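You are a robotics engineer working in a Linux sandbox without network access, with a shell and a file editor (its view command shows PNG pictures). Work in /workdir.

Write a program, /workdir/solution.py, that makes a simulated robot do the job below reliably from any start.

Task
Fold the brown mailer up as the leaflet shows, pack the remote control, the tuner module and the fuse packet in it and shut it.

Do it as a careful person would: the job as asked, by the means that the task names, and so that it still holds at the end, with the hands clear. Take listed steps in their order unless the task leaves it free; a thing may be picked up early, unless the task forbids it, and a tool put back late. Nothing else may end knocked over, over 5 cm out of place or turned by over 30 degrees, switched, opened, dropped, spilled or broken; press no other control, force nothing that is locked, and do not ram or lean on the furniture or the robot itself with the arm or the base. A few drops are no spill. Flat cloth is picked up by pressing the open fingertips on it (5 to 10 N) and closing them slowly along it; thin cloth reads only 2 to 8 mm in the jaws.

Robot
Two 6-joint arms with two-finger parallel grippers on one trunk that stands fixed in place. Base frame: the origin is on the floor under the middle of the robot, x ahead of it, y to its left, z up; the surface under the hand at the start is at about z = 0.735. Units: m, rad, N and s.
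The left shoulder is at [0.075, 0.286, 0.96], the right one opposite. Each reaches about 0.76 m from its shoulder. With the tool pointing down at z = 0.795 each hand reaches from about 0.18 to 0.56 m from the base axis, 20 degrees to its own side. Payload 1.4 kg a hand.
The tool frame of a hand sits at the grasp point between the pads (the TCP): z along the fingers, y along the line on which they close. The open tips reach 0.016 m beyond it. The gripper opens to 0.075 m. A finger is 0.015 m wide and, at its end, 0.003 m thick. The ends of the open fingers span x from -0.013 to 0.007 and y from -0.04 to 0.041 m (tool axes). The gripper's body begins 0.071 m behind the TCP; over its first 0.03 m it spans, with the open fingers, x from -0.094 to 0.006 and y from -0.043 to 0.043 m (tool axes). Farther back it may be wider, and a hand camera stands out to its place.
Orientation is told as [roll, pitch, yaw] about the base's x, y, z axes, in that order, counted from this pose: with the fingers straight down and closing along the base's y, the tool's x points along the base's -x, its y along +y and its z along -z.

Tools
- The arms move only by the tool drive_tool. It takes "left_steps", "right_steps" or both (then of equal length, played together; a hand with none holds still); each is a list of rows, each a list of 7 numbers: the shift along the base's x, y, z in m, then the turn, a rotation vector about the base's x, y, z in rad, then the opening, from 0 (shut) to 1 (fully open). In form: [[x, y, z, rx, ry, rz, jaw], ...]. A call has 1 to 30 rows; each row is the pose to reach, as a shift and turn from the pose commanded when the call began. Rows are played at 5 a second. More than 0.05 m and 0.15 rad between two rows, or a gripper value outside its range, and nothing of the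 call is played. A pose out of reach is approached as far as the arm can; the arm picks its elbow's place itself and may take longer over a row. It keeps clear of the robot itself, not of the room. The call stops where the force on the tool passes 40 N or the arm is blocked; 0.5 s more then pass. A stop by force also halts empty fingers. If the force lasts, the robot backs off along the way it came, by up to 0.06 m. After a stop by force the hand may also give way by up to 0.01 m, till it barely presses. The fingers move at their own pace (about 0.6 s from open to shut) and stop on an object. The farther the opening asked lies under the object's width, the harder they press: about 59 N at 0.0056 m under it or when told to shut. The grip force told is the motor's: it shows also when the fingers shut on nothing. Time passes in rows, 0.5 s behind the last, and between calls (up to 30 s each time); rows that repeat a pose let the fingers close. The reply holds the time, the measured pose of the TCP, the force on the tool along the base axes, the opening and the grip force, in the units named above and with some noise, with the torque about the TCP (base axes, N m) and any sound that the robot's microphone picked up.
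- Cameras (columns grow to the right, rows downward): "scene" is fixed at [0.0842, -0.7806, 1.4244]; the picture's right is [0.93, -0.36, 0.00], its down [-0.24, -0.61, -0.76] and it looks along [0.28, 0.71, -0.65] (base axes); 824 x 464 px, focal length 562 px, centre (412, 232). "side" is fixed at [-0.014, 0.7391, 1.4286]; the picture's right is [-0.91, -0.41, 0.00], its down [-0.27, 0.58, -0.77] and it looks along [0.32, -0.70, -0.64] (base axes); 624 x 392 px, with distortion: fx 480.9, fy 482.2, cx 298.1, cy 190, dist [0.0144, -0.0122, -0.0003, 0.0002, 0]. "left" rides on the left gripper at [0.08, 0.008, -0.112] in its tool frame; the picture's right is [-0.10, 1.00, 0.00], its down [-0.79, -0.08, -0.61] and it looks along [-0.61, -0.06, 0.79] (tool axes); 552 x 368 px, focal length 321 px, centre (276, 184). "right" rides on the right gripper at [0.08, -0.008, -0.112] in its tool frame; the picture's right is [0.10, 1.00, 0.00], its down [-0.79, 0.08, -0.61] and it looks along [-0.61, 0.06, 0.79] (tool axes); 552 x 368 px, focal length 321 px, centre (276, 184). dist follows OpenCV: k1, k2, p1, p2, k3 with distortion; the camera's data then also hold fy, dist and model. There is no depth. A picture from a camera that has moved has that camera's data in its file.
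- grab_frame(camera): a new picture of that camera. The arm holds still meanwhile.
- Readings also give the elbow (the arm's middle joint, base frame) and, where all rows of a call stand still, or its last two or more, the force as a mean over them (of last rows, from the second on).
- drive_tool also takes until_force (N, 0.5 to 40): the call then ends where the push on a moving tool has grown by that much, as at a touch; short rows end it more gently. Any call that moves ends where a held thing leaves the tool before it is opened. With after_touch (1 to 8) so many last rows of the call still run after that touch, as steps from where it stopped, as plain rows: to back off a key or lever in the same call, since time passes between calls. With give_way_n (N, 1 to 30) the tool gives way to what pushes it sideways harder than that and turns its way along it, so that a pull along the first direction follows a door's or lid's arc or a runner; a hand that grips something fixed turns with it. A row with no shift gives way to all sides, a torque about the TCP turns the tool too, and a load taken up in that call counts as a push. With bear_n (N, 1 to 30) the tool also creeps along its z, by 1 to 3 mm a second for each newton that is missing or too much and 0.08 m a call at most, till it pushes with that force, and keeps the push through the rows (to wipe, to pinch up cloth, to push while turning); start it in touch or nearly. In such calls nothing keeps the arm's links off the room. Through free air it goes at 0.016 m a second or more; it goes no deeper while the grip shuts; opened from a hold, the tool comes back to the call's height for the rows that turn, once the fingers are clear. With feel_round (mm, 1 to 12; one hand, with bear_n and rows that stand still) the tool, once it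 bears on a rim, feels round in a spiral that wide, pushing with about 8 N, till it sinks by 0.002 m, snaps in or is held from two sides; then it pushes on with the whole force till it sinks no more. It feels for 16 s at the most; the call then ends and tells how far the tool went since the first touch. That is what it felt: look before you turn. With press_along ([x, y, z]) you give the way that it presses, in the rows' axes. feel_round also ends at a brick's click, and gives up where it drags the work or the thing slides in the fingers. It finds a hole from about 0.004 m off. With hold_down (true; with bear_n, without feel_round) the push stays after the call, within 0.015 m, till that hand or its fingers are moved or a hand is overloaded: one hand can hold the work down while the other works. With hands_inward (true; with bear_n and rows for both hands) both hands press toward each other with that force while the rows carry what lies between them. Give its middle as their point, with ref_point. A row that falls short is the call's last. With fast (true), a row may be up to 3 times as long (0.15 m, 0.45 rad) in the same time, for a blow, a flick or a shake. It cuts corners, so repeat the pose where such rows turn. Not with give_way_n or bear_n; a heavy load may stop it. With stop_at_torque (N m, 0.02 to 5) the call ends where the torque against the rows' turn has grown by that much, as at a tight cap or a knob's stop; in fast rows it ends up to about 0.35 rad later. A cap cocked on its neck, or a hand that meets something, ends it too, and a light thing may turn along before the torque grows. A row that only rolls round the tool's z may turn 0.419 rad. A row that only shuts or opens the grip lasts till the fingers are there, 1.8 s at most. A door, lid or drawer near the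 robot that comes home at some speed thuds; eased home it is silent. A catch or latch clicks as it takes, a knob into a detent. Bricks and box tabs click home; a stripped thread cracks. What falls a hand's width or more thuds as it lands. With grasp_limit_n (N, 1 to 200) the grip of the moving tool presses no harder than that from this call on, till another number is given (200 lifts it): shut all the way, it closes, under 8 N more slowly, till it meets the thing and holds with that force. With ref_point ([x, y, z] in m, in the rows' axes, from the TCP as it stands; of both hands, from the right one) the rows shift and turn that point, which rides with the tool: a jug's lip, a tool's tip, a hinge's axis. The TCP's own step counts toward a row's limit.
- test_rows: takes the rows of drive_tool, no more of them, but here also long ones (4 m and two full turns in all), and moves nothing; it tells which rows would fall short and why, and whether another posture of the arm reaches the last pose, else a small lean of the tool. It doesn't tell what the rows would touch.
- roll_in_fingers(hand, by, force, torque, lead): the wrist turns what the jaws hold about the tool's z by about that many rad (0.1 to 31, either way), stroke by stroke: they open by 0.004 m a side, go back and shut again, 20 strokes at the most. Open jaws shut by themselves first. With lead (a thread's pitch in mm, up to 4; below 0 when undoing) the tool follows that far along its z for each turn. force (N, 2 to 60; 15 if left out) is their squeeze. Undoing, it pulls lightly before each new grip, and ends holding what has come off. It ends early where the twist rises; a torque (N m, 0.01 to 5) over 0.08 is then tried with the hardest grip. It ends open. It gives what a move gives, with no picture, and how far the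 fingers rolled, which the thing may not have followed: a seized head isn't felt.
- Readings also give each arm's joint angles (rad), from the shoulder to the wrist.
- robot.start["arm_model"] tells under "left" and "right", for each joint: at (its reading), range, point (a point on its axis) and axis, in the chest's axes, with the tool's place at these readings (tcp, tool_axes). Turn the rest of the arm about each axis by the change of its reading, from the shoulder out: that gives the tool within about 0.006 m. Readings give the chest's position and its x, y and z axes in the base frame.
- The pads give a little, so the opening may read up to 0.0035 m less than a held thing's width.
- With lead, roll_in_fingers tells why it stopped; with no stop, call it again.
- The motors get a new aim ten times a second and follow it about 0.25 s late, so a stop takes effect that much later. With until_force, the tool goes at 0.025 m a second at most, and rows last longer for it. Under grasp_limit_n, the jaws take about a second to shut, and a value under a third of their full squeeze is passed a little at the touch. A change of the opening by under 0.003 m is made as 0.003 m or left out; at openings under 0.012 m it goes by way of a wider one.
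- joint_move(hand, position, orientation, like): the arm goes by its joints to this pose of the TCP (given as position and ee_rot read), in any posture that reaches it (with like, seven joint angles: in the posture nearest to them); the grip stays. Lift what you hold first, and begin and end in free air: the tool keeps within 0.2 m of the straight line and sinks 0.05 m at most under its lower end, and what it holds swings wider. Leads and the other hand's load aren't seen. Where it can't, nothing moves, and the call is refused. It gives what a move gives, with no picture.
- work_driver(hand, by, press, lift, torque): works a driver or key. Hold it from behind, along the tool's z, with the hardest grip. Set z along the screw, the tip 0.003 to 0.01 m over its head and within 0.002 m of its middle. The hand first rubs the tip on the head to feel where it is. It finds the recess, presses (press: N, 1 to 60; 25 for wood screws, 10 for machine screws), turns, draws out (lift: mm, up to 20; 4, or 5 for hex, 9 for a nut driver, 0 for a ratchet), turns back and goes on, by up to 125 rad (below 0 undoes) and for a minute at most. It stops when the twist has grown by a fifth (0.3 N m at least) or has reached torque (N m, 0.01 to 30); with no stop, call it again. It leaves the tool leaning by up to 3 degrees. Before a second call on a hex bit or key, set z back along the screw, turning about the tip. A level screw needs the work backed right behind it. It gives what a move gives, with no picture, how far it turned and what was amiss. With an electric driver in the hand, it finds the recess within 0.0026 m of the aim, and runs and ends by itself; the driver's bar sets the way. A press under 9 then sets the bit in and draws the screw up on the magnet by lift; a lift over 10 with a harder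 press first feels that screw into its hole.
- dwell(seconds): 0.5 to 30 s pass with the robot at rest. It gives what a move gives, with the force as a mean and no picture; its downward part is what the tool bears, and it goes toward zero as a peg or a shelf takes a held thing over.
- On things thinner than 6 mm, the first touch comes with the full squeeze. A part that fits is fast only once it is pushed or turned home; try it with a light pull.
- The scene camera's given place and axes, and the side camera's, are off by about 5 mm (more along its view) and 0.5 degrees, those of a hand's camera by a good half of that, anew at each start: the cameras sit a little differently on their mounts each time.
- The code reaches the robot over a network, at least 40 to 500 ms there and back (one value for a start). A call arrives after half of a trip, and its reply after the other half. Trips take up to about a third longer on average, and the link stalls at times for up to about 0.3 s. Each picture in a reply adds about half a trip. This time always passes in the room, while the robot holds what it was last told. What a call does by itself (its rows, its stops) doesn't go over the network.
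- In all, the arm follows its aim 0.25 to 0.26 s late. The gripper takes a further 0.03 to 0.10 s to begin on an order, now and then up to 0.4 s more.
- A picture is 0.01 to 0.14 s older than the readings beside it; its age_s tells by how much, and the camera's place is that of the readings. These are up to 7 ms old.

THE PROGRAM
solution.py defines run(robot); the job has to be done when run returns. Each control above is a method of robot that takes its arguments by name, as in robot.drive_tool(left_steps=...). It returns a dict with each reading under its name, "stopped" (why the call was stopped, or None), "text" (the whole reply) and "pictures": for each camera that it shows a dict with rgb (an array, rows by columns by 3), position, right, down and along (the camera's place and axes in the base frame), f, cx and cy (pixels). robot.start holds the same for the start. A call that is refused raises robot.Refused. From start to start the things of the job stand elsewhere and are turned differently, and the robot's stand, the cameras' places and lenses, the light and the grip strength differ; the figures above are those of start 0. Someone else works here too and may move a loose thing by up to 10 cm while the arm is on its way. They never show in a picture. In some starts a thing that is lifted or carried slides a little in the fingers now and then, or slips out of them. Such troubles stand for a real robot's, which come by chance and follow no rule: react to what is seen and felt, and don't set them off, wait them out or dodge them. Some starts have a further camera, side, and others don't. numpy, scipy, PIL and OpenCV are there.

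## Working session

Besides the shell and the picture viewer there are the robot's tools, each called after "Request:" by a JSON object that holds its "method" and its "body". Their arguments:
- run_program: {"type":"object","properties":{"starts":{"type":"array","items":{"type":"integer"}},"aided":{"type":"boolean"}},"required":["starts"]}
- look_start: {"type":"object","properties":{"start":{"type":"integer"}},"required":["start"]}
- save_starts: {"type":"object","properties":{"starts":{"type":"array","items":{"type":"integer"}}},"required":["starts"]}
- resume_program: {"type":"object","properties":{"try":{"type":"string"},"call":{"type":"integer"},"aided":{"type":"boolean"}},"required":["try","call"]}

Start 0 reads:
t: 0.0
left_position: [0.2628, 0.0761, 0.987]
left_ee_rot: [-0.005, -0.014, -0.016]
left_contact_force: [0.2, 0.4, 0.6]
left_moment: [-0.01, -0.04, 0.02]
left_finger_gap: 0.075
left_gripper_force: 0.0
left_joint angles: [0.74, 0.222, 0.0, 1.548, 1.358, 1.576, 0.726]
left_elbow: [0.118, 0.2471, 1.2179]
right_position: [0.3197, -0.2335, 1.025]
right_ee_rot: [0.017, -0.011, 0.005]
right_contact_force: [-0.7, 0.3, 0.3]
right_moment: [0.01, 0.04, 0.03]
right_finger_gap: 0.075
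right_gripper_force: 0.0
right_joint angles: [0.208, 0.15, 0.0, 1.482, 1.496, 1.557, 0.202]
right_elbow: [0.1179, -0.2879, 1.2209]
chest position: [0.0, 0.0002, 0.96]
chest axes: [[1.0, -0.0002, 0.0], [0.0002, 1.0, 0.0], [0.0, 0.0, 1.0]]
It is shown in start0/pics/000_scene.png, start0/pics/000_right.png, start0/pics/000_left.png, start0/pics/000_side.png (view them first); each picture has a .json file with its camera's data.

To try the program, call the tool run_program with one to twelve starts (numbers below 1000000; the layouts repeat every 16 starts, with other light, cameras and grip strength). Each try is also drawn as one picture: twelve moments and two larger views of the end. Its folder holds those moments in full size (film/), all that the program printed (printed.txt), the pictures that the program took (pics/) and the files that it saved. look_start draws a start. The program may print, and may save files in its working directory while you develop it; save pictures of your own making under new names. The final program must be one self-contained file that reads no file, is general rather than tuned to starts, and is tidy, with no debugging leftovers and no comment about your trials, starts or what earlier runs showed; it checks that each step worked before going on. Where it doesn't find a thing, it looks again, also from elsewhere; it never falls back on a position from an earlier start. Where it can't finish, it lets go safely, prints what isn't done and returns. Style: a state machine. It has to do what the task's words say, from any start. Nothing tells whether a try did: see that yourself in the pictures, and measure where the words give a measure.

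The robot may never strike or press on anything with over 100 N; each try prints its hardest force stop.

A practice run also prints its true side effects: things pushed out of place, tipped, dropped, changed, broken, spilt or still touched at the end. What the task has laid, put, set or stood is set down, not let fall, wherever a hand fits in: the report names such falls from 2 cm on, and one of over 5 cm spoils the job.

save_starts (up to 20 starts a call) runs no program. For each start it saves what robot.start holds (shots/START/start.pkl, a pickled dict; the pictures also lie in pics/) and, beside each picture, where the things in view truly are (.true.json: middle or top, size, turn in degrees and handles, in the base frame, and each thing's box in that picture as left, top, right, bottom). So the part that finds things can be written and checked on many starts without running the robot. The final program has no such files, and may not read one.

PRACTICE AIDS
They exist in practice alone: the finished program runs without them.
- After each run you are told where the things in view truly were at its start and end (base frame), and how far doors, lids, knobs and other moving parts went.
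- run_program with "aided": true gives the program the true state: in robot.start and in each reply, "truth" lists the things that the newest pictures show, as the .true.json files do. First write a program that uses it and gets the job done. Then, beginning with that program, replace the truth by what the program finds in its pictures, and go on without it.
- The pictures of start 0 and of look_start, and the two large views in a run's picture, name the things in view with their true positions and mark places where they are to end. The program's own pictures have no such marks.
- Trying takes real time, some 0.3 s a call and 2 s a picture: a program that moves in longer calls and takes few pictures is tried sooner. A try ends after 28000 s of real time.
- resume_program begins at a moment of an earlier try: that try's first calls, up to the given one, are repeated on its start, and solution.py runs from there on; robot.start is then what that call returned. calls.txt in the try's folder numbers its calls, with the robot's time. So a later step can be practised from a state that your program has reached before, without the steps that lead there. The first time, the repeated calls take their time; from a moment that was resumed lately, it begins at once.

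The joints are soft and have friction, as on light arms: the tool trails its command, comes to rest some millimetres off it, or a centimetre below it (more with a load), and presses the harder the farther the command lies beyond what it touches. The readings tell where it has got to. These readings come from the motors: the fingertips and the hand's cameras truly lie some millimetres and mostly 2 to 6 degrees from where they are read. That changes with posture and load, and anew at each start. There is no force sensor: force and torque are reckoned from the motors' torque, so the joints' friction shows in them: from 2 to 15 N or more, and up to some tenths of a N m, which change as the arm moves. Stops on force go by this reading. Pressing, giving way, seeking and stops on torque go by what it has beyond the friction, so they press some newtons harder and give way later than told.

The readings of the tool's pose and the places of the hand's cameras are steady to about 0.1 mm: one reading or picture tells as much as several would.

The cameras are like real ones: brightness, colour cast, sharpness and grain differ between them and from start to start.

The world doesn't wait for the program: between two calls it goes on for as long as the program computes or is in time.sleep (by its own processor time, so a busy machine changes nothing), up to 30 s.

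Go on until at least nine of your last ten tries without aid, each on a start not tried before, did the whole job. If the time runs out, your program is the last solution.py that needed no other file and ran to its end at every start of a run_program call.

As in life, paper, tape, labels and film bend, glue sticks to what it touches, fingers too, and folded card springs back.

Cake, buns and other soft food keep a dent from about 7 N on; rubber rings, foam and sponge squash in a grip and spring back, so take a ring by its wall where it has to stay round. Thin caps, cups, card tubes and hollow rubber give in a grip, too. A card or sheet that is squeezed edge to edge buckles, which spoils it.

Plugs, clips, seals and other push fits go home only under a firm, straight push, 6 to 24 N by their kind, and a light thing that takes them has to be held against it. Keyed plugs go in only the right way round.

```bash
cd /workdir && ls -laR . | head -60 && for f in start0/pics/*.json; do echo $f; cat $f; echo; done; nproc; free -g; python3 -c "import cv2, scipy, numpy; print(cv2.__version__, scipy.__version__, numpy.__version__)"
```

```text
.:
total 16
drwxr-xr-x  4 agent agent 4096 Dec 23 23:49 .
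drwxr-xr-x 22 root  root  4096 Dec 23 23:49 ..
drwxr-xr-x  2 agent agent 4096 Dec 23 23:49 pics
drwxr-xr-x  3 agent agent 4096 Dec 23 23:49 start0

./pics:
total 8
drwxr-xr-x 2 agent agent 4096 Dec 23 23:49 .
drwxr-xr-x 4 agent agent 4096 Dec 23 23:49 ..

./start0:
total 12
drwxr-xr-x 3 agent agent 4096 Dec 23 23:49 .
drwxr-xr-x 4 agent agent 4096 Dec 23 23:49 ..
drwxr-xr-x 2 agent agent 4096 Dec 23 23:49 pics

./start0/pics:
total 1496
drwxr-xr-x 2 agent agent   4096 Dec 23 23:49 .
drwxr-xr-x 3 agent agent   4096 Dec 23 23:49 ..
-rw-r--r-- 1 agent agent    198 Jan  1  1970 000_left.json
-rw-r--r-- 1 agent agent 257432 Jan  1  1970 000_left.png
-rw-r--r-- 1 agent agent    198 Jan  1  1970 000_right.json
-rw-r--r-- 1 agent agent 287212 Jan  1  1970 000_right.png
-rw-r--r-- 1 agent agent    199 Jan  1  1970 000_scene.json
-rw-r--r-- 1 agent agent 607688 Jan  1  1970 000_scene.png
-rw-r--r-- 1 agent agent    278 Jan  1  1970 000_side.json
-rw-r--r-- 1 agent agent 346500 Jan  1  1970 000_side.png
start0/pics/000_left.json
{"position": [0.1807, 0.0861, 1.097], "right": [0.1126, 0.9936, -0.0037], "down": [0.7768, -0.0857, 0.6238], "along": [0.6196, -0.073, -0.7816], "f": 321.3, "cx": 276.0, "cy": 184.0, "age_s": 0.036}
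start0/pics/000_right.json
{"position": [0.2376, -0.2442, 1.1365], "right": [-0.1021, 0.9946, 0.0165], "down": [0.7801, 0.0697, 0.6219], "along": [0.6174, 0.0763, -0.783], "f": 321.3, "cx": 276.0, "cy": 184.0, "age_s": 0.037}
start0/pics/000_scene.json
{"position": [0.0842, -0.7806, 1.4244], "right": [0.9315, -0.3638, 0.0], "down": [-0.2372, -0.6074, -0.7581], "along": [0.2758, 0.7062, -0.6521], "f": 561.5, "cx": 412.0, "cy": 232.0, "age_s": 0.021}
start0/pics/000_side.json
{"position": [-0.014, 0.7391, 1.4286], "right": [-0.9104, -0.4136, 0.0], "down": [-0.2651, 0.5835, -0.7676], "along": [0.3175, -0.6989, -0.6409], "f": 480.9, "cx": 298.1, "cy": 190.0, "fy": 482.2, "dist": [0.0144, -0.0122, -0.0003, 0.0002, 0], "model": "radial", "age_s": 0.037}
2
               total        used        free      shared  buff/cache   available
Mem:               3           0           3           0           0           3
Swap:              0           0           0
4.12.0 1.16.1 2.3.5
```

View /workdir/start0/pics/000_scene.png

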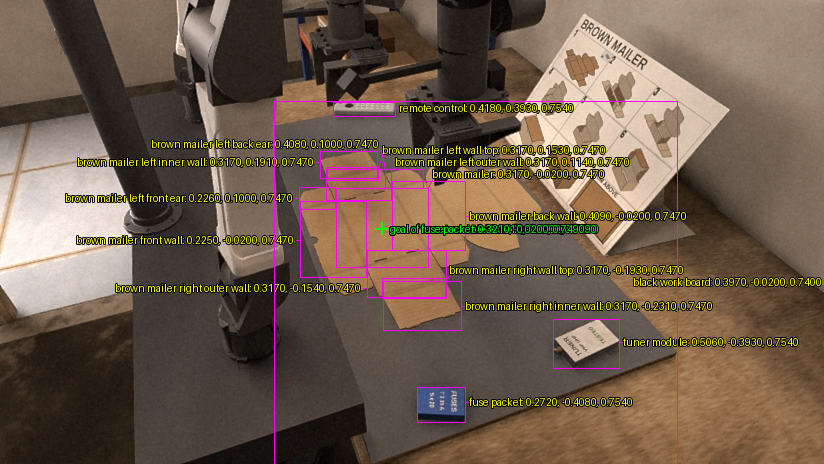

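View /workdir/start0/pics/000_right.png

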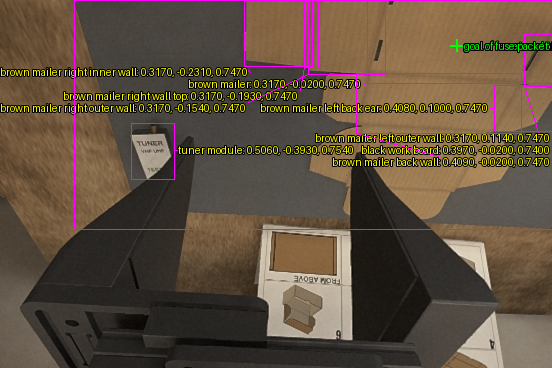

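View /workdir/start0/pics/000_left.png

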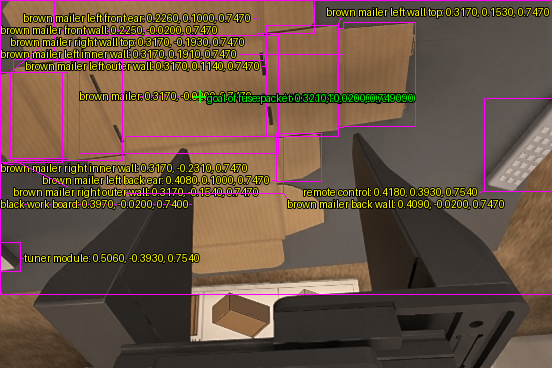

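View /workdir/start0/pics/000_side.png

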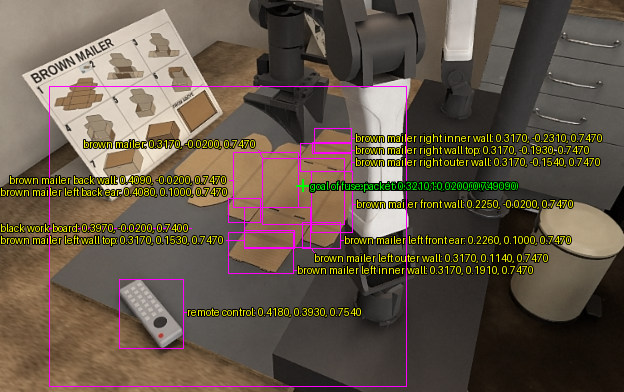

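Request:
{"method": "save_starts", "body": {"starts": [0,1,2,3,4,5,6,7,8,9,10,11,12,13,14,15]}}

```text
shots/0: start.pkl, pics/000_scene.true.json, pics/000_right.true.json, pics/000_left.true.json, pics/000_side.true.json
shots/1: start.pkl, pics/000_scene.true.json, pics/000_right.true.json, pics/000_left.true.json, pics/000_side.true.json
shots/2: start.pkl, pics/000_scene.true.json, pics/000_right.true.json, pics/000_left.true.json, pics/000_side.true.json
shots/3: start.pkl, pics/000_scene.true.json, pics/000_right.true.json, pics/000_left.true.json, pics/000_side.true.json
shots/4: start.pkl, pics/000_scene.true.json, pics/000_right.true.json, pics/000_left.true.json, pics/000_side.true.json
shots/5: start.pkl, pics/000_scene.true.json, pics/000_right.true.json, pics/000_left.true.json, pics/000_side.true.json
shots/6: start.pkl, pics/000_scene.true.json, pics/000_right.true.json, pics/000_left.true.json, pics/000_side.true.json
shots/7: start.pkl, pics/000_scene.true.json, pics/000_right.true.json, pics/000_left.true.json, pics/000_side.true.json
shots/8: start.pkl, pics/000_scene.true.json, pics/000_right.true.json, pics/000_left.true.json, pics/000_side.true.json
shots/9: start.pkl, pics/000_scene.true.json, pics/000_right.true.json, pics/000_left.true.json, pics/000_side.true.json
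shots/10: start.pkl, pics/000_scene.true.json, pics/000_right.true.json, pics/000_left.true.json, pics/000_side.true.json
shots/11: start.pkl, pics/000_scene.true.json, pics/000_right.true.json, pics/000_left.true.json, pics/000_side.true.json
shots/12: start.pkl, pics/000_scene.true.json, pics/000_right.true.json, pics/000_left.true.json, pics/000_side.true.json
shots/13: start.pkl, pics/000_scene.true.json, pics/000_right.true.json, pics/000_left.true.json, pics/000_side.true.json
shots/14: start.pkl, pics/000_scene.true.json, pics/000_right.true.json, pics/000_left.true.json, pics/000_side.true.json
shots/15: start.pkl, pics/000_scene.true.json, pics/000_right.true.json, pics/000_left.true.json, pics/000_side.true.json
```

```bash
cd /workdir && ls -R shots/0 && cat shots/0/pics/000_scene.true.json && python3 -c "
import pickle
s=pickle.load(open('shots/0/start.pkl','rb'))
for k,v in s.items():
    if k=='pictures':
        for c,p in v.items(): print(c,{kk:(vv.shape if kk=='rgb' else vv) for kk,vv in p.items()})
    else: print(k,':',v)
"; pip list 2>/dev/null
```

```text
shots/0:
pics
start.pkl

shots/0/pics:
000_left.json
000_left.png
000_left.true.json
000_right.json
000_right.png
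000_right.true.json
000_scene.json
000_scene.png
000_scene.true.json
000_side.json
000_side.png
000_side.true.json
{"time_s": 0.0, "things": [{"name": "brown mailer", "centre": [0.317, -0.02, 0.747], "size": [0.196, 0.113, 0.003], "yaw": -90.0, "tilt": 0, "foot_top_z": [0.746, 0.749], "box": [336, 188, 428, 267]}, {"name": "remote control", "centre": [0.418, 0.393, 0.754], "size": [0.042, 0.146, 0.016], "yaw": 67.0, "tilt": 0, "foot_top_z": [0.746, 0.762], "box": [333, 102, 395, 116]}, {"name": "brown mailer inside", "top": [0.321, -0.02, 0.749], "size": [0.152, 0.086], "yaw": -90.0}, {"name": "tuner module", "centre": [0.506, -0.393, 0.754], "size": [0.046, 0.092, 0.016], "yaw": 96.0, "tilt": 0, "foot_top_z": [0.746, 0.762], "box": [553, 319, 619, 368]}, {"name": "fuse packet", "centre": [0.272, -0.408, 0.754], "size": [0.04, 0.062, 0.016], "yaw": -114.0, "tilt": 0, "foot_top_z": [0.746, 0.762], "box": [417, 387, 465, 422]}, {"name": "brown mailer left front ear", "centre": [0.226, 0.1, 0.747], "handles": [[0.23, 0.119, 0.747]], "moves": "turns", "axis": [1.0, 0.0, 0.0], "pivot": [0.224, 0.075, 0.747], "now": -0.0, "shut_open": [90.0, 0.0], "box": [299, 187, 335, 209]}, {"name": "brown mailer left outer wall", "centre": [0.317, 0.114, 0.747], "moves": "turns", "axis": [1.0, 0.0, 0.0], "pivot": [0.317, 0.078, 0.747], "now": 0.0, "shut_open": [90.0, 0.0], "box": [326, 169, 391, 200]}, {"name": "brown mailer left wall top", "centre": [0.317, 0.153, 0.747], "moves": "turns", "axis": [1.0, 0.0, 0.0], "pivot": [0.317, 0.149, 0.747], "now": -0.0, "shut_open": [90.0, 0.0], "box": [327, 167, 378, 180]}, {"name": "brown mailer front wall", "centre": [0.225, -0.02, 0.747], "moves": "turns", "axis": [0.0, 1.0, 0.0], "pivot": [0.26, -0.02, 0.747], "now": 0.0, "shut_open": [90.0, 0.0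], "box": [300, 201, 366, 277]}, {"name": "brown mailer left inner wall", "centre": [0.317, 0.191, 0.747], "handles": [[0.317, 0.218, 0.747]], "moves": "turns", "axis": [1.0, 0.0, 0.0], "pivot": [0.317, 0.156, 0.747], "now": -0.0, "shut_open": [90.0, 0.0], "box": [320, 151, 377, 178]}, {"name": "brown mailer right inner wall", "centre": [0.317, -0.231, 0.747], "handles": [[0.317, -0.258, 0.747]], "moves": "turns", "axis": [-1.0, 0.0, 0.0], "pivot": [0.317, -0.196, 0.747], "now": -0.0, "shut_open": [90.0, 0.0], "box": [383, 281, 461, 330]}, {"name": "brown mailer left back ear", "centre": [0.408, 0.1, 0.747], "handles": [[0.404, 0.119, 0.747]], "moves": "turns", "axis": [1.0, 0.0, 0.0], "pivot": [0.41, 0.075, 0.747], "now": 0.0, "shut_open": [90.0, 0.0], "box": [385, 169, 423, 188]}, {"name": "brown mailer right wall top", "centre": [0.317, -0.193, 0.747], "moves": "turns", "axis": [-1.0, 0.0, 0.0], "pivot": [0.317, -0.189, 0.747], "now": -0.0, "shut_open": [90.0, 0.0], "box": [382, 278, 445, 298]}, {"name": "brown mailer right outer wall", "centre": [0.317, -0.154, 0.747], "moves": "turns", "axis": [-1.0, 0.0, 0.0], "pivot": [0.317, -0.118, 0.747], "now": 0.0, "shut_open": [90.0, 0.0], "box": [367, 250, 446, 297]}, {"name": "black work board", "centre": [0.397, -0.02, 0.74], "size": [0.86, 0.47, 0.011], "yaw": -90.0, "tilt": 0, "foot_top_z": [0.735, 0.746], "box": [274, 101, 677, 464]}, {"name": "brown mailer back wall", "centre": [0.409, -0.02, 0.747], "moves": "turns", "axis": [0.0, -1.0, 0.0], "pivot": [0.373, -0.02, 0.747], "now": -0.0, "shut_open": [90.0, 0.0], "box": [392, 181, 465, 250]}]}stopped : None
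text : t: 0.0
left_position: [0.2628, 0.0761, 0.987]
left_ee_rot: [-0.005, -0.014, -0.016]
left_contact_force: [0.2, 0.4, 0.6]
left_moment: [-0.01, -0.04, 0.02]
left_finger_gap: 0.075
left_gripper_force: 0.0
left_joint angles: [0.74, 0.222, 0.0, 1.548, 1.358, 1.576, 0.726]
left_elbow: [0.118, 0.2471, 1.2179]
right_position: [0.3197, -0.2335, 1.025]
right_ee_rot: [0.017, -0.011, 0.005]
right_contact_force: [-0.7, 0.3, 0.3]
right_moment: [0.01, 0.04, 0.03]
right_finger_gap: 0.075
right_gripper_force: 0.0
right_joint angles: [0.208, 0.15, 0.0, 1.482, 1.496, 1.557, 0.202]
right_elbow: [0.1179, -0.2879, 1.2209]
chest position: [0.0, 0.0002, 0.96]
chest axes: [[1.0, -0.0002, 0.0], [0.0002, 1.0, 0.0], [0.0, 0.0, 1.0]]
t : 0.0
left_position : [0.2628, 0.0761, 0.987]
left_ee_rot : [-0.005, -0.014, -0.016]
left_contact_force : [0.2, 0.4, 0.6]
left_moment : [-0.01, -0.04, 0.02]
left_finger_gap : 0.075
left_gripper_force : 0.0
left_joint angles : [0.74, 0.222, 0.0, 1.548, 1.358, 1.576, 0.726]
left_elbow : [0.118, 0.2471, 1.2179]
right_position : [0.3197, -0.2335, 1.025]
right_ee_rot : [0.017, -0.011, 0.005]
right_contact_force : [-0.7, 0.3, 0.3]
right_moment : [0.01, 0.04, 0.03]
right_finger_gap : 0.075
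right_gripper_force : 0.0
right_joint angles : [0.208, 0.15, 0.0, 1.482, 1.496, 1.557, 0.202]
right_elbow : [0.1179, -0.2879, 1.2209]
chest position : [0.0, 0.0002, 0.96]
chest axes : [[1.0, -0.0002, 0.0], [0.0002, 1.0, 0.0], [0.0, 0.0, 1.0]]
scene {'position': array([ 0.0842, -0.7806,  1.4244]), 'right': array([ 0.9315, -0.3638,  0.    ]), 'down': array([-0.2372, -0.6074, -0.7581]), 'along': array([ 0.2758,  0.7062, -0.6521]), 'f': 561.5, 'cx': 412.0, 'cy': 232.0, 'age_s': 0.021, 'rgb': (464, 824, 3)}
right {'position': array([ 0.2376, -0.2442,  1.1365]), 'right': array([-0.1021,  0.9946,  0.0165]), 'down': array([0.7801, 0.0697, 0.6219]), 'along': array([ 0.6174,  0.0763, -0.783 ]), 'f': 321.3, 'cx': 276.0, 'cy': 184.0, 'age_s': 0.037, 'rgb': (368, 552, 3)}
left {'position': array([0.1807, 0.0861, 1.097 ]), 'right': array([ 0.1126,  0.9936, -0.0037]), 'down': array([ 0.7768, -0.0857,  0.6238]), 'along': array([ 0.6196, -0.073 , -0.7816]), 'f': 321.3, 'cx': 276.0, 'cy': 184.0, 'age_s': 0.036, 'rgb': (368, 552, 3)}
side {'position': array([-0.014 ,  0.7391,  1.4286]), 'right': array([-0.9104, -0.4136,  0.    ]), 'down': array([-0.2651,  0.5835, -0.7676]), 'along': array([ 0.3175, -0.6989, -0.6409]), 'f': 480.9, 'cx': 298.1, 'cy': 190.0, 'fy': 482.2, 'dist': array([ 0.0144, -0.0122, -0.0003,  0.0002,  0.    ]), 'model': 'radial', 'age_s': 0.037, 'rgb': (392, 624, 3)}
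arm_model : {'left': {'at': [0.74037, 0.22218, 0.0, 1.54776, 1.35769, 1.57533, 0.72553], 'range': [[-2.58309, 3.01942], [-1.53589, 2.05949], [0.0, 0.0], [0.03491, 3.05433], [-1.53589, 1.53589], [0.03491, 3.10669], [-2.05949, 2.05949]], 'point': [[0.06, 0.3, -0.0409], [0.0747, 0.2865, 0.0], [0.0747, 0.2865, 0.0], [0.1177, 0.2472, 0.2575], [0.3037, 0.0772, 0.2679], [0.3337, 0.0499, 0.1944], [0.305, 0.0763, 0.1586]], 'axis': [[0.0, 0.0, -1.0], [0.6746, 0.7382, 0.0], [0.0, 0.0, 0.0], [0.6746, 0.7382, 0.0], [0.6746, 0.7382, 0.0], [0.7381, -0.6746, 0.014], [-0.0133, 0.0061, 0.9999]], 'slides': [False, False, False, False, False, False, False], 'tcp': [0.2627, 0.0762, 0.027], 'tool_axes': [[-0.9998, 0.0149, -0.0134], [0.015, 0.9999, -0.0059], [0.0133, -0.0061, -0.9999]]}, 'right': {'at': [0.20822, 0.15027, 0.0, 1.48161, 1.49662, 1.55614, 0.20316], 'range': [[-2.58309, 3.01942], [-1.53589, 2.05949], [0.0, 0.0], [0.03491, 3.05433], [-1.53589, 1.53589], [0.03491, 3.10669], [-2.05949, 2.05949]], 'point': [[0.06, -0.3, -0.0409], [0.0796, -0.2958, 0.0], [0.0796, -0.2958, 0.0], [0.1182, -0.2877, 0.261], [0.3611, -0.2364, 0.3059], [0.4007, -0.228, 0.2325], [0.3624, -0.2356, 0.1966]], 'axis': [[0.0, 0.0, 1.0], [-0.2066, 0.9784, 0.0], [0.0, 0.0, 0.0], [-0.2066, 0.9784, 0.0], [-0.2066, 0.9784, 0.0], [-0.9783, -0.2066, -0.0131], [0.0098, 0.017, -0.9998]], 'slides': [False, False, False, False, False, False, False], 'tcp': [0.3197, -0.2336, 0.0652], 'tool_axes': [[-0.9999, -0.005, -0.0099], [-0.0052, 0.9998, 0.0169], [0.0098, 0.017, -0.9998]]}}
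```

View /workdir/shots/0/pics/000_scene.png

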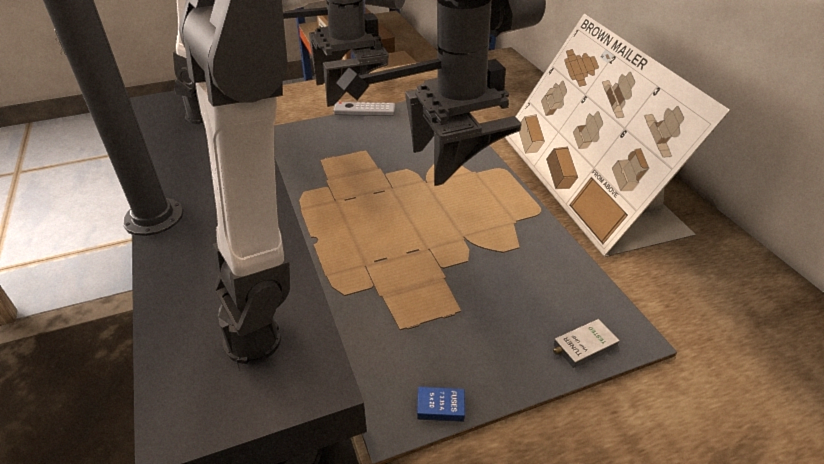

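```bash
cd /workdir && cat > t1.py <<'E'
import json,glob,pickle,cv2,numpy as np
ims=[]
for s in range(16):
    th={}
    for f in glob.glob(f'shots/{s}/pics/*.true.json'):
        for t in json.load(open(f))['things']: th[t['name']]=t
    st=pickle.load(open(f'shots/{s}/start.pkl','rb'))
    print('==',s, st['left_position'],st['right_position'],st['chest position'],list(st['pictures']), st['pictures']['scene']['position'], st['pictures']['scene']['f'], st['pictures']['side']['position'] if 'side' in st['pictures'] else None)
    for n in ['brown mailer','brown mailer inside','black work board','remote control','tuner module','fuse packet']:
        t=th.get(n)
        if t: print('  ',n,t.get('centre',t.get('top')),t['size'],t['yaw'])
    if s==0:
        for n,t in th.items(): print(t)
    print('   others',[n for n in th if not n.startswith('brown mailer') and n not in ['black work board','remote control','tuner module','fuse packet']])
    ims.append(cv2.resize(cv2.imread(f'shots/{s}/pics/000_scene.png'),(494,278),interpolation=cv2.INTER_AREA))
cv2.imwrite('m_scene.png',np.vstack([np.hstack(ims[i*4:i*4+4]) for i in range(4)]))
E
python3 t1.py
```

```text
== 0 [0.2628, 0.0761, 0.987] [0.3197, -0.2335, 1.025] [0.0, 0.0002, 0.96] ['scene', 'right', 'left', 'side'] [ 0.0842 -0.7806  1.4244] 561.5 [-0.014   0.7391  1.4286]
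   brown mailer [0.317, -0.02, 0.747] [0.196, 0.113, 0.003] -90.0
   brown mailer inside [0.321, -0.02, 0.749] [0.152, 0.086] -90.0
   black work board [0.397, -0.02, 0.74] [0.86, 0.47, 0.011] -90.0
   remote control [0.418, 0.393, 0.754] [0.042, 0.146, 0.016] 67.0
   tuner module [0.506, -0.393, 0.754] [0.046, 0.092, 0.016] 96.0
   fuse packet [0.272, -0.408, 0.754] [0.04, 0.062, 0.016] -114.0
{'name': 'brown mailer', 'centre': [0.317, -0.02, 0.747], 'size': [0.196, 0.113, 0.003], 'yaw': -90.0, 'tilt': 0, 'foot_top_z': [0.746, 0.749], 'box': [79, 35, 278, 153]}
{'name': 'remote control', 'centre': [0.418, 0.393, 0.754], 'size': [0.042, 0.146, 0.016], 'yaw': 67.0, 'tilt': 0, 'foot_top_z': [0.746, 0.762], 'box': [484, 98, 552, 191]}
{'name': 'brown mailer inside', 'top': [0.321, -0.02, 0.749], 'size': [0.152, 0.086], 'yaw': -90.0}
{'name': 'tuner module', 'centre': [0.506, -0.393, 0.754], 'size': [0.046, 0.092, 0.016], 'yaw': 96.0, 'tilt': 0, 'foot_top_z': [0.746, 0.762], 'box': [0, 242, 20, 271]}
{'name': 'fuse packet', 'centre': [0.272, -0.408, 0.754], 'size': [0.04, 0.062, 0.016], 'yaw': -114.0, 'tilt': 0, 'foot_top_z': [0.746, 0.762]}
{'name': 'brown mailer left front ear', 'centre': [0.226, 0.1, 0.747], 'handles': [[0.23, 0.119, 0.747]], 'moves': 'turns', 'axis': [1.0, 0.0, 0.0], 'pivot': [0.224, 0.075, 0.747], 'now': -0.0, 'shut_open': [90.0, 0.0], 'box': [257, 0, 314, 33]}
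{'name': 'brown mailer left outer wall', 'centre': [0.317, 0.114, 0.747], 'moves': 'turns', 'axis': [1.0, 0.0, 0.0], 'pivot': [0.317, 0.078, 0.747], 'now': 0.0, 'shut_open': [90.0, 0.0], 'box': [266, 25, 338, 136]}
{'name': 'brown mailer left wall top', 'centre': [0.317, 0.153, 0.747], 'moves': 'turns', 'axis': [1.0, 0.0, 0.0], 'pivot': [0.317, 0.149, 0.747], 'now': -0.0, 'shut_open': [90.0, 0.0], 'box': [337, 28, 343, 127]}
{'name': 'brown mailer front wall', 'centre': [0.225, -0.02, 0.747], 'moves': 'turns', 'axis': [0.0, 1.0, 0.0], 'pivot': [0.26, -0.02, 0.747], 'now': 0.0, 'shut_open': [90.0, 0.0], 'box': [54, 0, 263, 60]}
{'name': 'brown mailer left inner wall', 'centre': [0.317, 0.191, 0.747], 'handles': [[0.317, 0.218, 0.747]], 'moves': 'turns', 'axis': [1.0, 0.0, 0.0], 'pivot': [0.317, 0.156, 0.747], 'now': -0.0, 'shut_open': [90.0, 0.0], 'box': [343, 22, 415, 126]}
{'name': 'brown mailer right inner wall', 'centre': [0.317, -0.231, 0.747], 'handles': [[0.317, -0.258, 0.747]], 'moves': 'turns', 'axis': [-1.0, 0.0, 0.0], 'pivot': [0.317, -0.196, 0.747], 'now': -0.0, 'shut_open': [90.0, 0.0], 'box': [0, 72, 62, 162]}
{'name': 'brown mailer left back ear', 'centre': [0.408, 0.1, 0.747], 'handles': [[0.404, 0.119, 0.747]], 'moves': 'turns', 'axis': [1.0, 0.0, 0.0], 'pivot': [0.41, 0.075, 0.747], 'now': 0.0, 'shut_open': [90.0, 0.0], 'box': [276, 133, 321, 181]}
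{'name': 'brown mailer right wall top', 'centre': [0.317, -0.193, 0.747], 'moves': 'turns', 'axis': [-1.0, 0.0, 0.0], 'pivot': [0.317, -0.189, 0.747], 'now': -0.0, 'shut_open': [90.0, 0.0], 'box': [10, 72, 67, 158]}
{'name': 'brown mailer right outer wall', 'centre': [0.317, -0.154, 0.747], 'moves': 'turns', 'axis': [-1.0, 0.0, 0.0], 'pivot': [0.317, -0.118, 0.747], 'now': 0.0, 'shut_open': [90.0, 0.0], 'box': [13, 59, 122, 160]}
{'name': 'black work board', 'centre': [0.397, -0.02, 0.74], 'size': [0.86, 0.47, 0.011], 'yaw': -90.0, 'tilt': 0, 'foot_top_z': [0.735, 0.746], 'box': [0, 0, 552, 294]}
{'name': 'brown mailer back wall', 'centre': [0.409, -0.02, 0.747], 'moves': 'turns', 'axis': [0.0, -1.0, 0.0], 'pivot': [0.373, -0.02, 0.747], 'now': -0.0, 'shut_open': [90.0, 0.0], 'box': [125, 136, 283, 193]}
   others []
== 1 [0.2732, 0.0298, 0.9587] [0.2462, -0.5958, 0.9573] [-0.0, 0.0001, 0.9599] ['scene', 'right', 'left', 'side'] [-0.0673  0.8225  1.6647] 637.4 [ 0.543  -0.8672  1.523 ]
   brown mailer [0.409, -0.105, 0.747] [0.196, 0.113, 0.003] -90.0
   brown mailer inside [0.413, -0.105, 0.749] [0.152, 0.086] -90.0
   black work board [0.489, -0.105, 0.74] [0.86, 0.47, 0.011] -90.0
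   remote control [0.395, 0.272, 0.754] [0.042, 0.146, 0.016] 8.0
   tuner module [0.574, -0.333, 0.754] [0.046, 0.092, 0.016] -23.0
   fuse packet [0.409, -0.456, 0.754] [0.04, 0.062, 0.016] 109.0
   others []
== 2 [0.2724, 0.0299, 0.9585] [0.3222, -0.2288, 0.9571] [0.0001, -0.0001, 0.96] ['scene', 'right', 'left', 'side'] [0.0339 0.6546 1.4676] 598.0 [-0.4519  1.4926  2.2624]
   brown mailer [0.41, -0.087, 0.747] [0.196, 0.113, 0.003] -89.0
   brown mailer inside [0.414, -0.087, 0.749] [0.152, 0.086] -89.0
   black work board [0.49, -0.086, 0.74] [0.86, 0.47, 0.011] -89.0
   remote control [0.469, 0.34, 0.754] [0.042, 0.146, 0.016] -163.0
   tuner module [0.599, -0.318, 0.754] [0.046, 0.092, 0.016] 122.0
   fuse packet [0.389, -0.507, 0.754] [0.04, 0.062, 0.016] 56.0
   others []
== 3 [0.3418, 0.1968, 0.9572] [0.3194, -0.0912, 0.9575] [-0.0001, 0.0002, 0.9599] ['scene', 'right', 'left', 'side'] [-0.4993  1.1457  1.9848] 637.4 [0.7337 0.8037 1.5228]
   brown mailer [0.362, 0.1, 0.747] [0.196, 0.113, 0.003] -90.0
   brown mailer inside [0.366, 0.1, 0.749] [0.152, 0.086] -90.0
   remote control [0.403, 0.491, 0.754] [0.042, 0.146, 0.016] 94.0
   tuner module [0.561, -0.256, 0.754] [0.046, 0.092, 0.016] 95.0
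   fuse packet [0.282, -0.236, 0.754] [0.04, 0.062, 0.016] 47.0
   others []
== 4 [0.3239, 0.0759, 0.9599] [0.3402, -0.1983, 0.9569] [0.0, -0.0001, 0.96] ['scene', 'right', 'left', 'side'] [0.0115 1.3673 1.8094] 637.4 [0.1828 0.7258 1.4541]
   brown mailer [0.317, -0.02, 0.747] [0.196, 0.113, 0.003] -90.0
   brown mailer inside [0.321, -0.02, 0.749] [0.152, 0.086] -90.0
   remote control [0.407, 0.367, 0.754] [0.042, 0.146, 0.016] -4.0
   tuner module [0.477, -0.262, 0.754] [0.046, 0.092, 0.016] 171.0
   fuse packet [0.402, -0.429, 0.754] [0.04, 0.062, 0.016] 85.0
   others []
== 5 [0.3165, 0.1124, 0.9569] [0.2853, -0.5683, 0.9599] [0.0, -0.0001, 0.9599] ['scene', 'right', 'left', 'side'] [0.1259 1.0301 1.6016] 637.4 [ 0.7073 -0.8687  1.4604]
   brown mailer [0.417, -0.02, 0.747] [0.196, 0.113, 0.003] -90.0
   brown mailer inside [0.421, -0.02, 0.749] [0.152, 0.086] -90.0
   black work board [0.497, -0.02, 0.74] [0.86, 0.47, 0.011] -90.0
   remote control [0.424, 0.367, 0.754] [0.042, 0.146, 0.016] -68.0
   tuner module [0.599, -0.338, 0.754] [0.046, 0.092, 0.016] 10.0
   fuse packet [0.553, -0.439, 0.754] [0.04, 0.062, 0.016] 62.0
   others []
== 6 [0.2701, 0.0257, 0.9604] [0.3111, -0.2462, 1.0228] [-0.0001, -0.0, 0.9602] ['scene', 'right', 'left', 'side'] [ 0.0786 -0.7651  1.4275] 598.9 [-0.1237 -1.3704  1.8212]
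   brown mailer [0.31, -0.045, 0.747] [0.196, 0.113, 0.003] -91.0
   brown mailer inside [0.314, -0.045, 0.749] [0.152, 0.086] -91.0
   black work board [0.39, -0.046, 0.74] [0.86, 0.47, 0.011] -91.0
   remote control [0.323, 0.356, 0.754] [0.042, 0.146, 0.016] -44.0
   tuner module [0.469, -0.282, 0.754] [0.046, 0.092, 0.016] -169.0
   fuse packet [0.266, -0.371, 0.754] [0.04, 0.062, 0.016] -103.0
   others []
== 7 [0.2839, 0.4209, 0.9545] [0.3476, -0.1871, 0.9568] [0.0001, -0.0001, 0.96] ['scene', 'right', 'left', 'side'] [0.1881 0.4954 1.653 ] 444.7 [ 0.7888 -0.6657  1.4831]
   brown mailer [0.412, -0.028, 0.747] [0.196, 0.113, 0.003] -90.0
   brown mailer inside [0.416, -0.028, 0.749] [0.152, 0.086] -90.0
   black work board [0.492, -0.027, 0.74] [0.86, 0.47, 0.011] -90.0
   remote control [0.399, 0.334, 0.754] [0.042, 0.146, 0.016] 65.0
   tuner module [0.544, -0.389, 0.754] [0.046, 0.092, 0.016] 32.0
   fuse packet [0.38, -0.353, 0.754] [0.04, 0.062, 0.016] -96.0
   others []
== 8 [0.2557, 0.0988, 1.0113] [0.2857, -0.1671, 1.0126] [-0.0, 0.0, 0.9599] ['scene', 'right', 'left', 'side'] [0.2149 0.8376 1.3785] 531.9 [ 0.0019 -0.6698  1.3785]
   brown mailer [0.36, 0.005, 0.747] [0.196, 0.113, 0.003] -90.0
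   brown mailer inside [0.364, 0.005, 0.749] [0.152, 0.086] -90.0
   remote control [0.419, 0.387, 0.754] [0.042, 0.146, 0.016] -159.0
   tuner module [0.575, -0.282, 0.754] [0.046, 0.092, 0.016] 179.0
   fuse packet [0.358, -0.346, 0.754] [0.04, 0.062, 0.016] -142.0
   others []
== 9 [0.264, 0.0765, 0.9893] [0.2399, -0.4902, 0.9804] [0.0, 0.0001, 0.96] ['scene', 'right', 'left', 'side'] [ 0.259  -0.6932  1.5818] 471.5 [0.0476 0.7508 1.9012]
   brown mailer [0.417, -0.02, 0.747] [0.196, 0.113, 0.003] -90.0
   brown mailer inside [0.421, -0.02, 0.749] [0.152, 0.086] -90.0
   black work board [0.497, -0.02, 0.74] [0.86, 0.47, 0.011] -90.0
   remote control [0.446, 0.368, 0.754] [0.042, 0.146, 0.016] -163.0
   tuner module [0.62, -0.247, 0.754] [0.046, 0.092, 0.016] -112.0
   fuse packet [0.543, -0.434, 0.754] [0.04, 0.062, 0.016] 12.0
   others []
== 10 [0.2833, 0.4196, 0.9551] [0.3187, -0.2351, 0.9915] [0.0001, -0.0, 0.9602] ['scene', 'right', 'left', 'side'] [ 0.4478 -0.8859  1.398 ] 516.8 [-0.1717 -1.3907  1.7562]
   brown mailer [0.461, -0.034, 0.747] [0.196, 0.113, 0.003] -90.0
   brown mailer inside [0.465, -0.034, 0.749] [0.152, 0.086] -90.0
   black work board [0.541, -0.034, 0.74] [0.86, 0.47, 0.011] -90.0
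   remote control [0.477, 0.343, 0.754] [0.042, 0.146, 0.016] 27.0
   tuner module [0.625, -0.382, 0.754] [0.046, 0.092, 0.016] 97.0
   fuse packet [0.419, -0.42, 0.754] [0.04, 0.062, 0.016] -88.0
   others []
== 11 [0.2871, 0.4226, 0.9551] [0.283, -0.5699, 0.9573] [0.0, 0.0001, 0.9601] ['scene', 'right', 'left', 'side'] [ 0.04   -0.5728  1.691 ] 450.7 [-0.2319 -0.9556  2.2758]
   brown mailer [0.361, -0.005, 0.747] [0.196, 0.113, 0.003] -89.0
   brown mailer inside [0.365, -0.004, 0.749] [0.152, 0.086] -89.0
   remote control [0.348, 0.371, 0.754] [0.042, 0.146, 0.016] 121.0
   tuner module [0.524, -0.369, 0.754] [0.046, 0.092, 0.016] 142.0
   fuse packet [0.392, -0.407, 0.754] [0.04, 0.062, 0.016] 145.0
   others []
== 12 [0.2794, 0.4294, 0.9554] [0.3207, -0.2354, 0.9561] [-0.0001, 0.0001, 0.9601] ['scene', 'right', 'left', 'side'] [0.5801 0.5272 1.7064] 411.5 [0.0579 0.668  1.991 ]
   brown mailer [0.367, -0.02, 0.747] [0.196, 0.113, 0.003] -90.0
   brown mailer inside [0.371, -0.02, 0.749] [0.152, 0.086] -90.0
   black work board [0.447, -0.02, 0.74] [0.86, 0.47, 0.011] -90.0
   remote control [0.41, 0.402, 0.754] [0.042, 0.146, 0.016] 123.0
   tuner module [0.517, -0.24, 0.754] [0.046, 0.092, 0.016] 100.0
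   fuse packet [0.377, -0.439, 0.754] [0.04, 0.062, 0.016] -29.0
   others []
== 13 [0.3182, 0.103, 0.9576] [0.375, -0.2416, 0.9568] [-0.0001, -0.0001, 0.96] ['scene', 'right', 'left', 'side'] [0.0903 0.6888 1.6117] 461.8 [-0.4946  0.8496  2.1851]
   brown mailer [0.361, -0.002, 0.747] [0.196, 0.113, 0.003] -91.0
   brown mailer inside [0.365, -0.002, 0.749] [0.152, 0.086] -91.0
   remote control [0.435, 0.416, 0.754] [0.042, 0.146, 0.016] -142.0
   tuner module [0.471, -0.368, 0.754] [0.046, 0.092, 0.016] 106.0
   fuse packet [0.304, -0.357, 0.754] [0.04, 0.062, 0.016] 150.0
   others []
== 14 [0.2718, 0.0371, 0.9584] [0.332, -0.2139, 0.9858] [-0.0002, -0.0, 0.9601] ['scene', 'right', 'left', 'side'] [0.1789 0.6789 1.4753] 452.7 [ 0.8593 -1.329   1.9178]
   brown mailer [0.367, -0.07, 0.747] [0.196, 0.113, 0.003] -90.0
   brown mailer inside [0.371, -0.07, 0.749] [0.152, 0.086] -90.0
   remote control [0.37, 0.34, 0.754] [0.042, 0.146, 0.016] 83.0
   tuner module [0.579, -0.333, 0.754] [0.046, 0.092, 0.016] -142.0
   fuse packet [0.45, -0.409, 0.754] [0.04, 0.062, 0.016] -147.0
   others []
== 15 [0.3067, 0.129, 0.9607] [0.2589, -0.4699, 0.9545] [0.0001, 0.0001, 0.9601] ['scene', 'right', 'left', 'side'] [0.0763 0.9012 1.7836] 637.4 [-0.2999  1.7785  1.9769]
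   brown mailer [0.412, 0.04, 0.747] [0.196, 0.113, 0.003] -89.0
   brown mailer inside [0.416, 0.04, 0.749] [0.152, 0.086] -89.0
   black work board [0.492, 0.041, 0.74] [0.86, 0.47, 0.011] -89.0
   remote control [0.466, 0.417, 0.754] [0.042, 0.146, 0.016] 109.0
   tuner module [0.615, -0.301, 0.754] [0.046, 0.092, 0.016] -157.0
   fuse packet [0.444, -0.306, 0.754] [0.04, 0.062, 0.016] -99.0
   others []
```

View /workdir/m_scene.png

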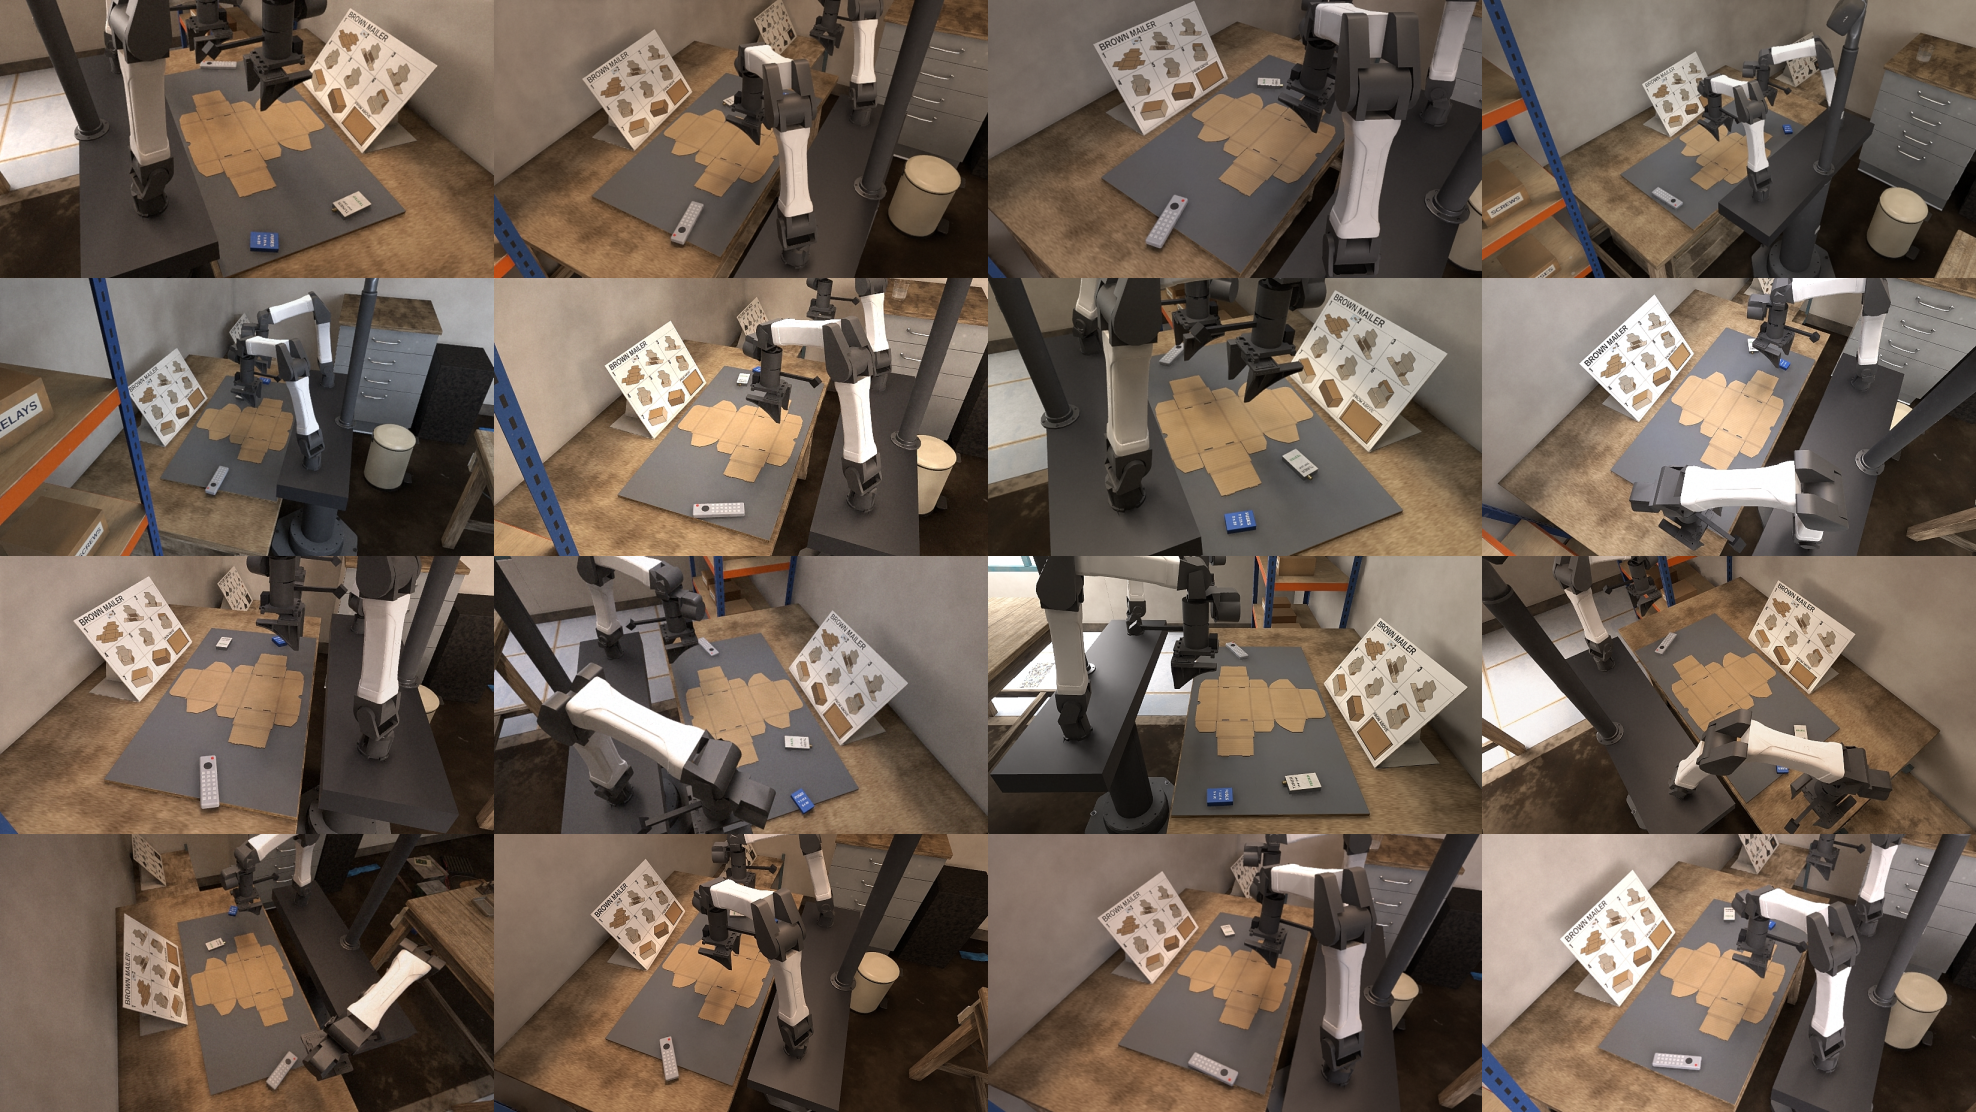

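```bash
cd /workdir && cat > solution.py <<'E'
import numpy as np, pickle, json
from scipy.spatial.transform import Rotation as Rot
R0=np.diag([-1.,1,-1])
def rot(rpy): return Rot.from_euler('xyz',rpy).as_matrix()@R0
def run(robot):
    s=robot.start
    print([k for k in s], [a for a in dir(robot) if not a.startswith('_')])
    cmd={h:(np.array(s[h+'_position']),rot(s[h+'_ee_rot'])) for h in('left','right')}
    def go(jaw=1,**t):
        n=1
        for h,(p,R) in t.items():
            n=max(n,int(np.ceil(np.linalg.norm(np.array(p)-cmd[h][0])/0.04)),int(np.ceil(Rot.from_matrix(R@cmd[h][1].T).magnitude()/0.13)))
        kw={}
        for h,(p,R) in t.items():
            d=np.array(p)-cmd[h][0]; r=Rot.from_matrix(R@cmd[h][1].T).as_rotvec()
            kw[h+'_steps']=[[*map(float,d*(i+1)/n),*map(float,r*(i+1)/n),jaw] for i in range(n)]
            cmd[h]=(np.array(p),R)
        print(robot.test_rows(**kw))
        r=robot.drive_tool(**kw)
        print(t.keys(),[cmd[h][0] for h in t]); print({k:v for k,v in r.items() if k not in('pictures','truth')}, list(r['pictures']), len(r.get('truth',[])))
        return r
    go(left=([0.25,0.35,1.0],rot([0,0,0])),right=([0.55,-0.05,0.98],rot([0,-0.5,0])))
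    r=robot.grab_frame(camera='right'); print({k:v for k,v in r.items() if k not in('pictures',)})
    r=robot.grab_frame(camera='scene'); print(r.get('truth'))
    go(right=([0.60,-0.10,0.93],rot([0,-0.7,0])))
    robot.grab_frame(camera='right')
    go(right=([0.60,-0.0,0.93],rot([0,-0.7,0])))
    robot.grab_frame(camera='right')
    go(right=([0.60,-0.05,0.90],rot([0,-0.3,0])))
    robot.grab_frame(camera='right')
    go(right=([0.45,-0.02,0.92],rot([0,0.3,0])))
    r=robot.grab_frame(camera='right');print(r.get('truth'))
    go(right=([0.30,-0.02,0.90],rot([0,0.3,0])))
    r=robot.grab_frame(camera='right');print(r.get('truth'))
    go(right=([0.30,-0.45,1.0],rot([0,0,-0.4])))
    robot.grab_frame(camera='scene')
    robot.grab_frame(camera='side')
    go(right=([0.30,-0.45,1.0],rot([0,0,-0.4-1.57])))
    robot.grab_frame(camera='scene')
    go(jaw=0,right=([0.30,-0.45,1.0],rot([0,0,-0.4-1.57])))
    robot.grab_frame(camera='scene')
    robot.grab_frame(camera='right')
    go(jaw=0,right=([0.30,-0.45,1.0],rot([0,0,-0.4+1.57])))
    robot.grab_frame(camera='scene')
E
```

```text
(no output)
```

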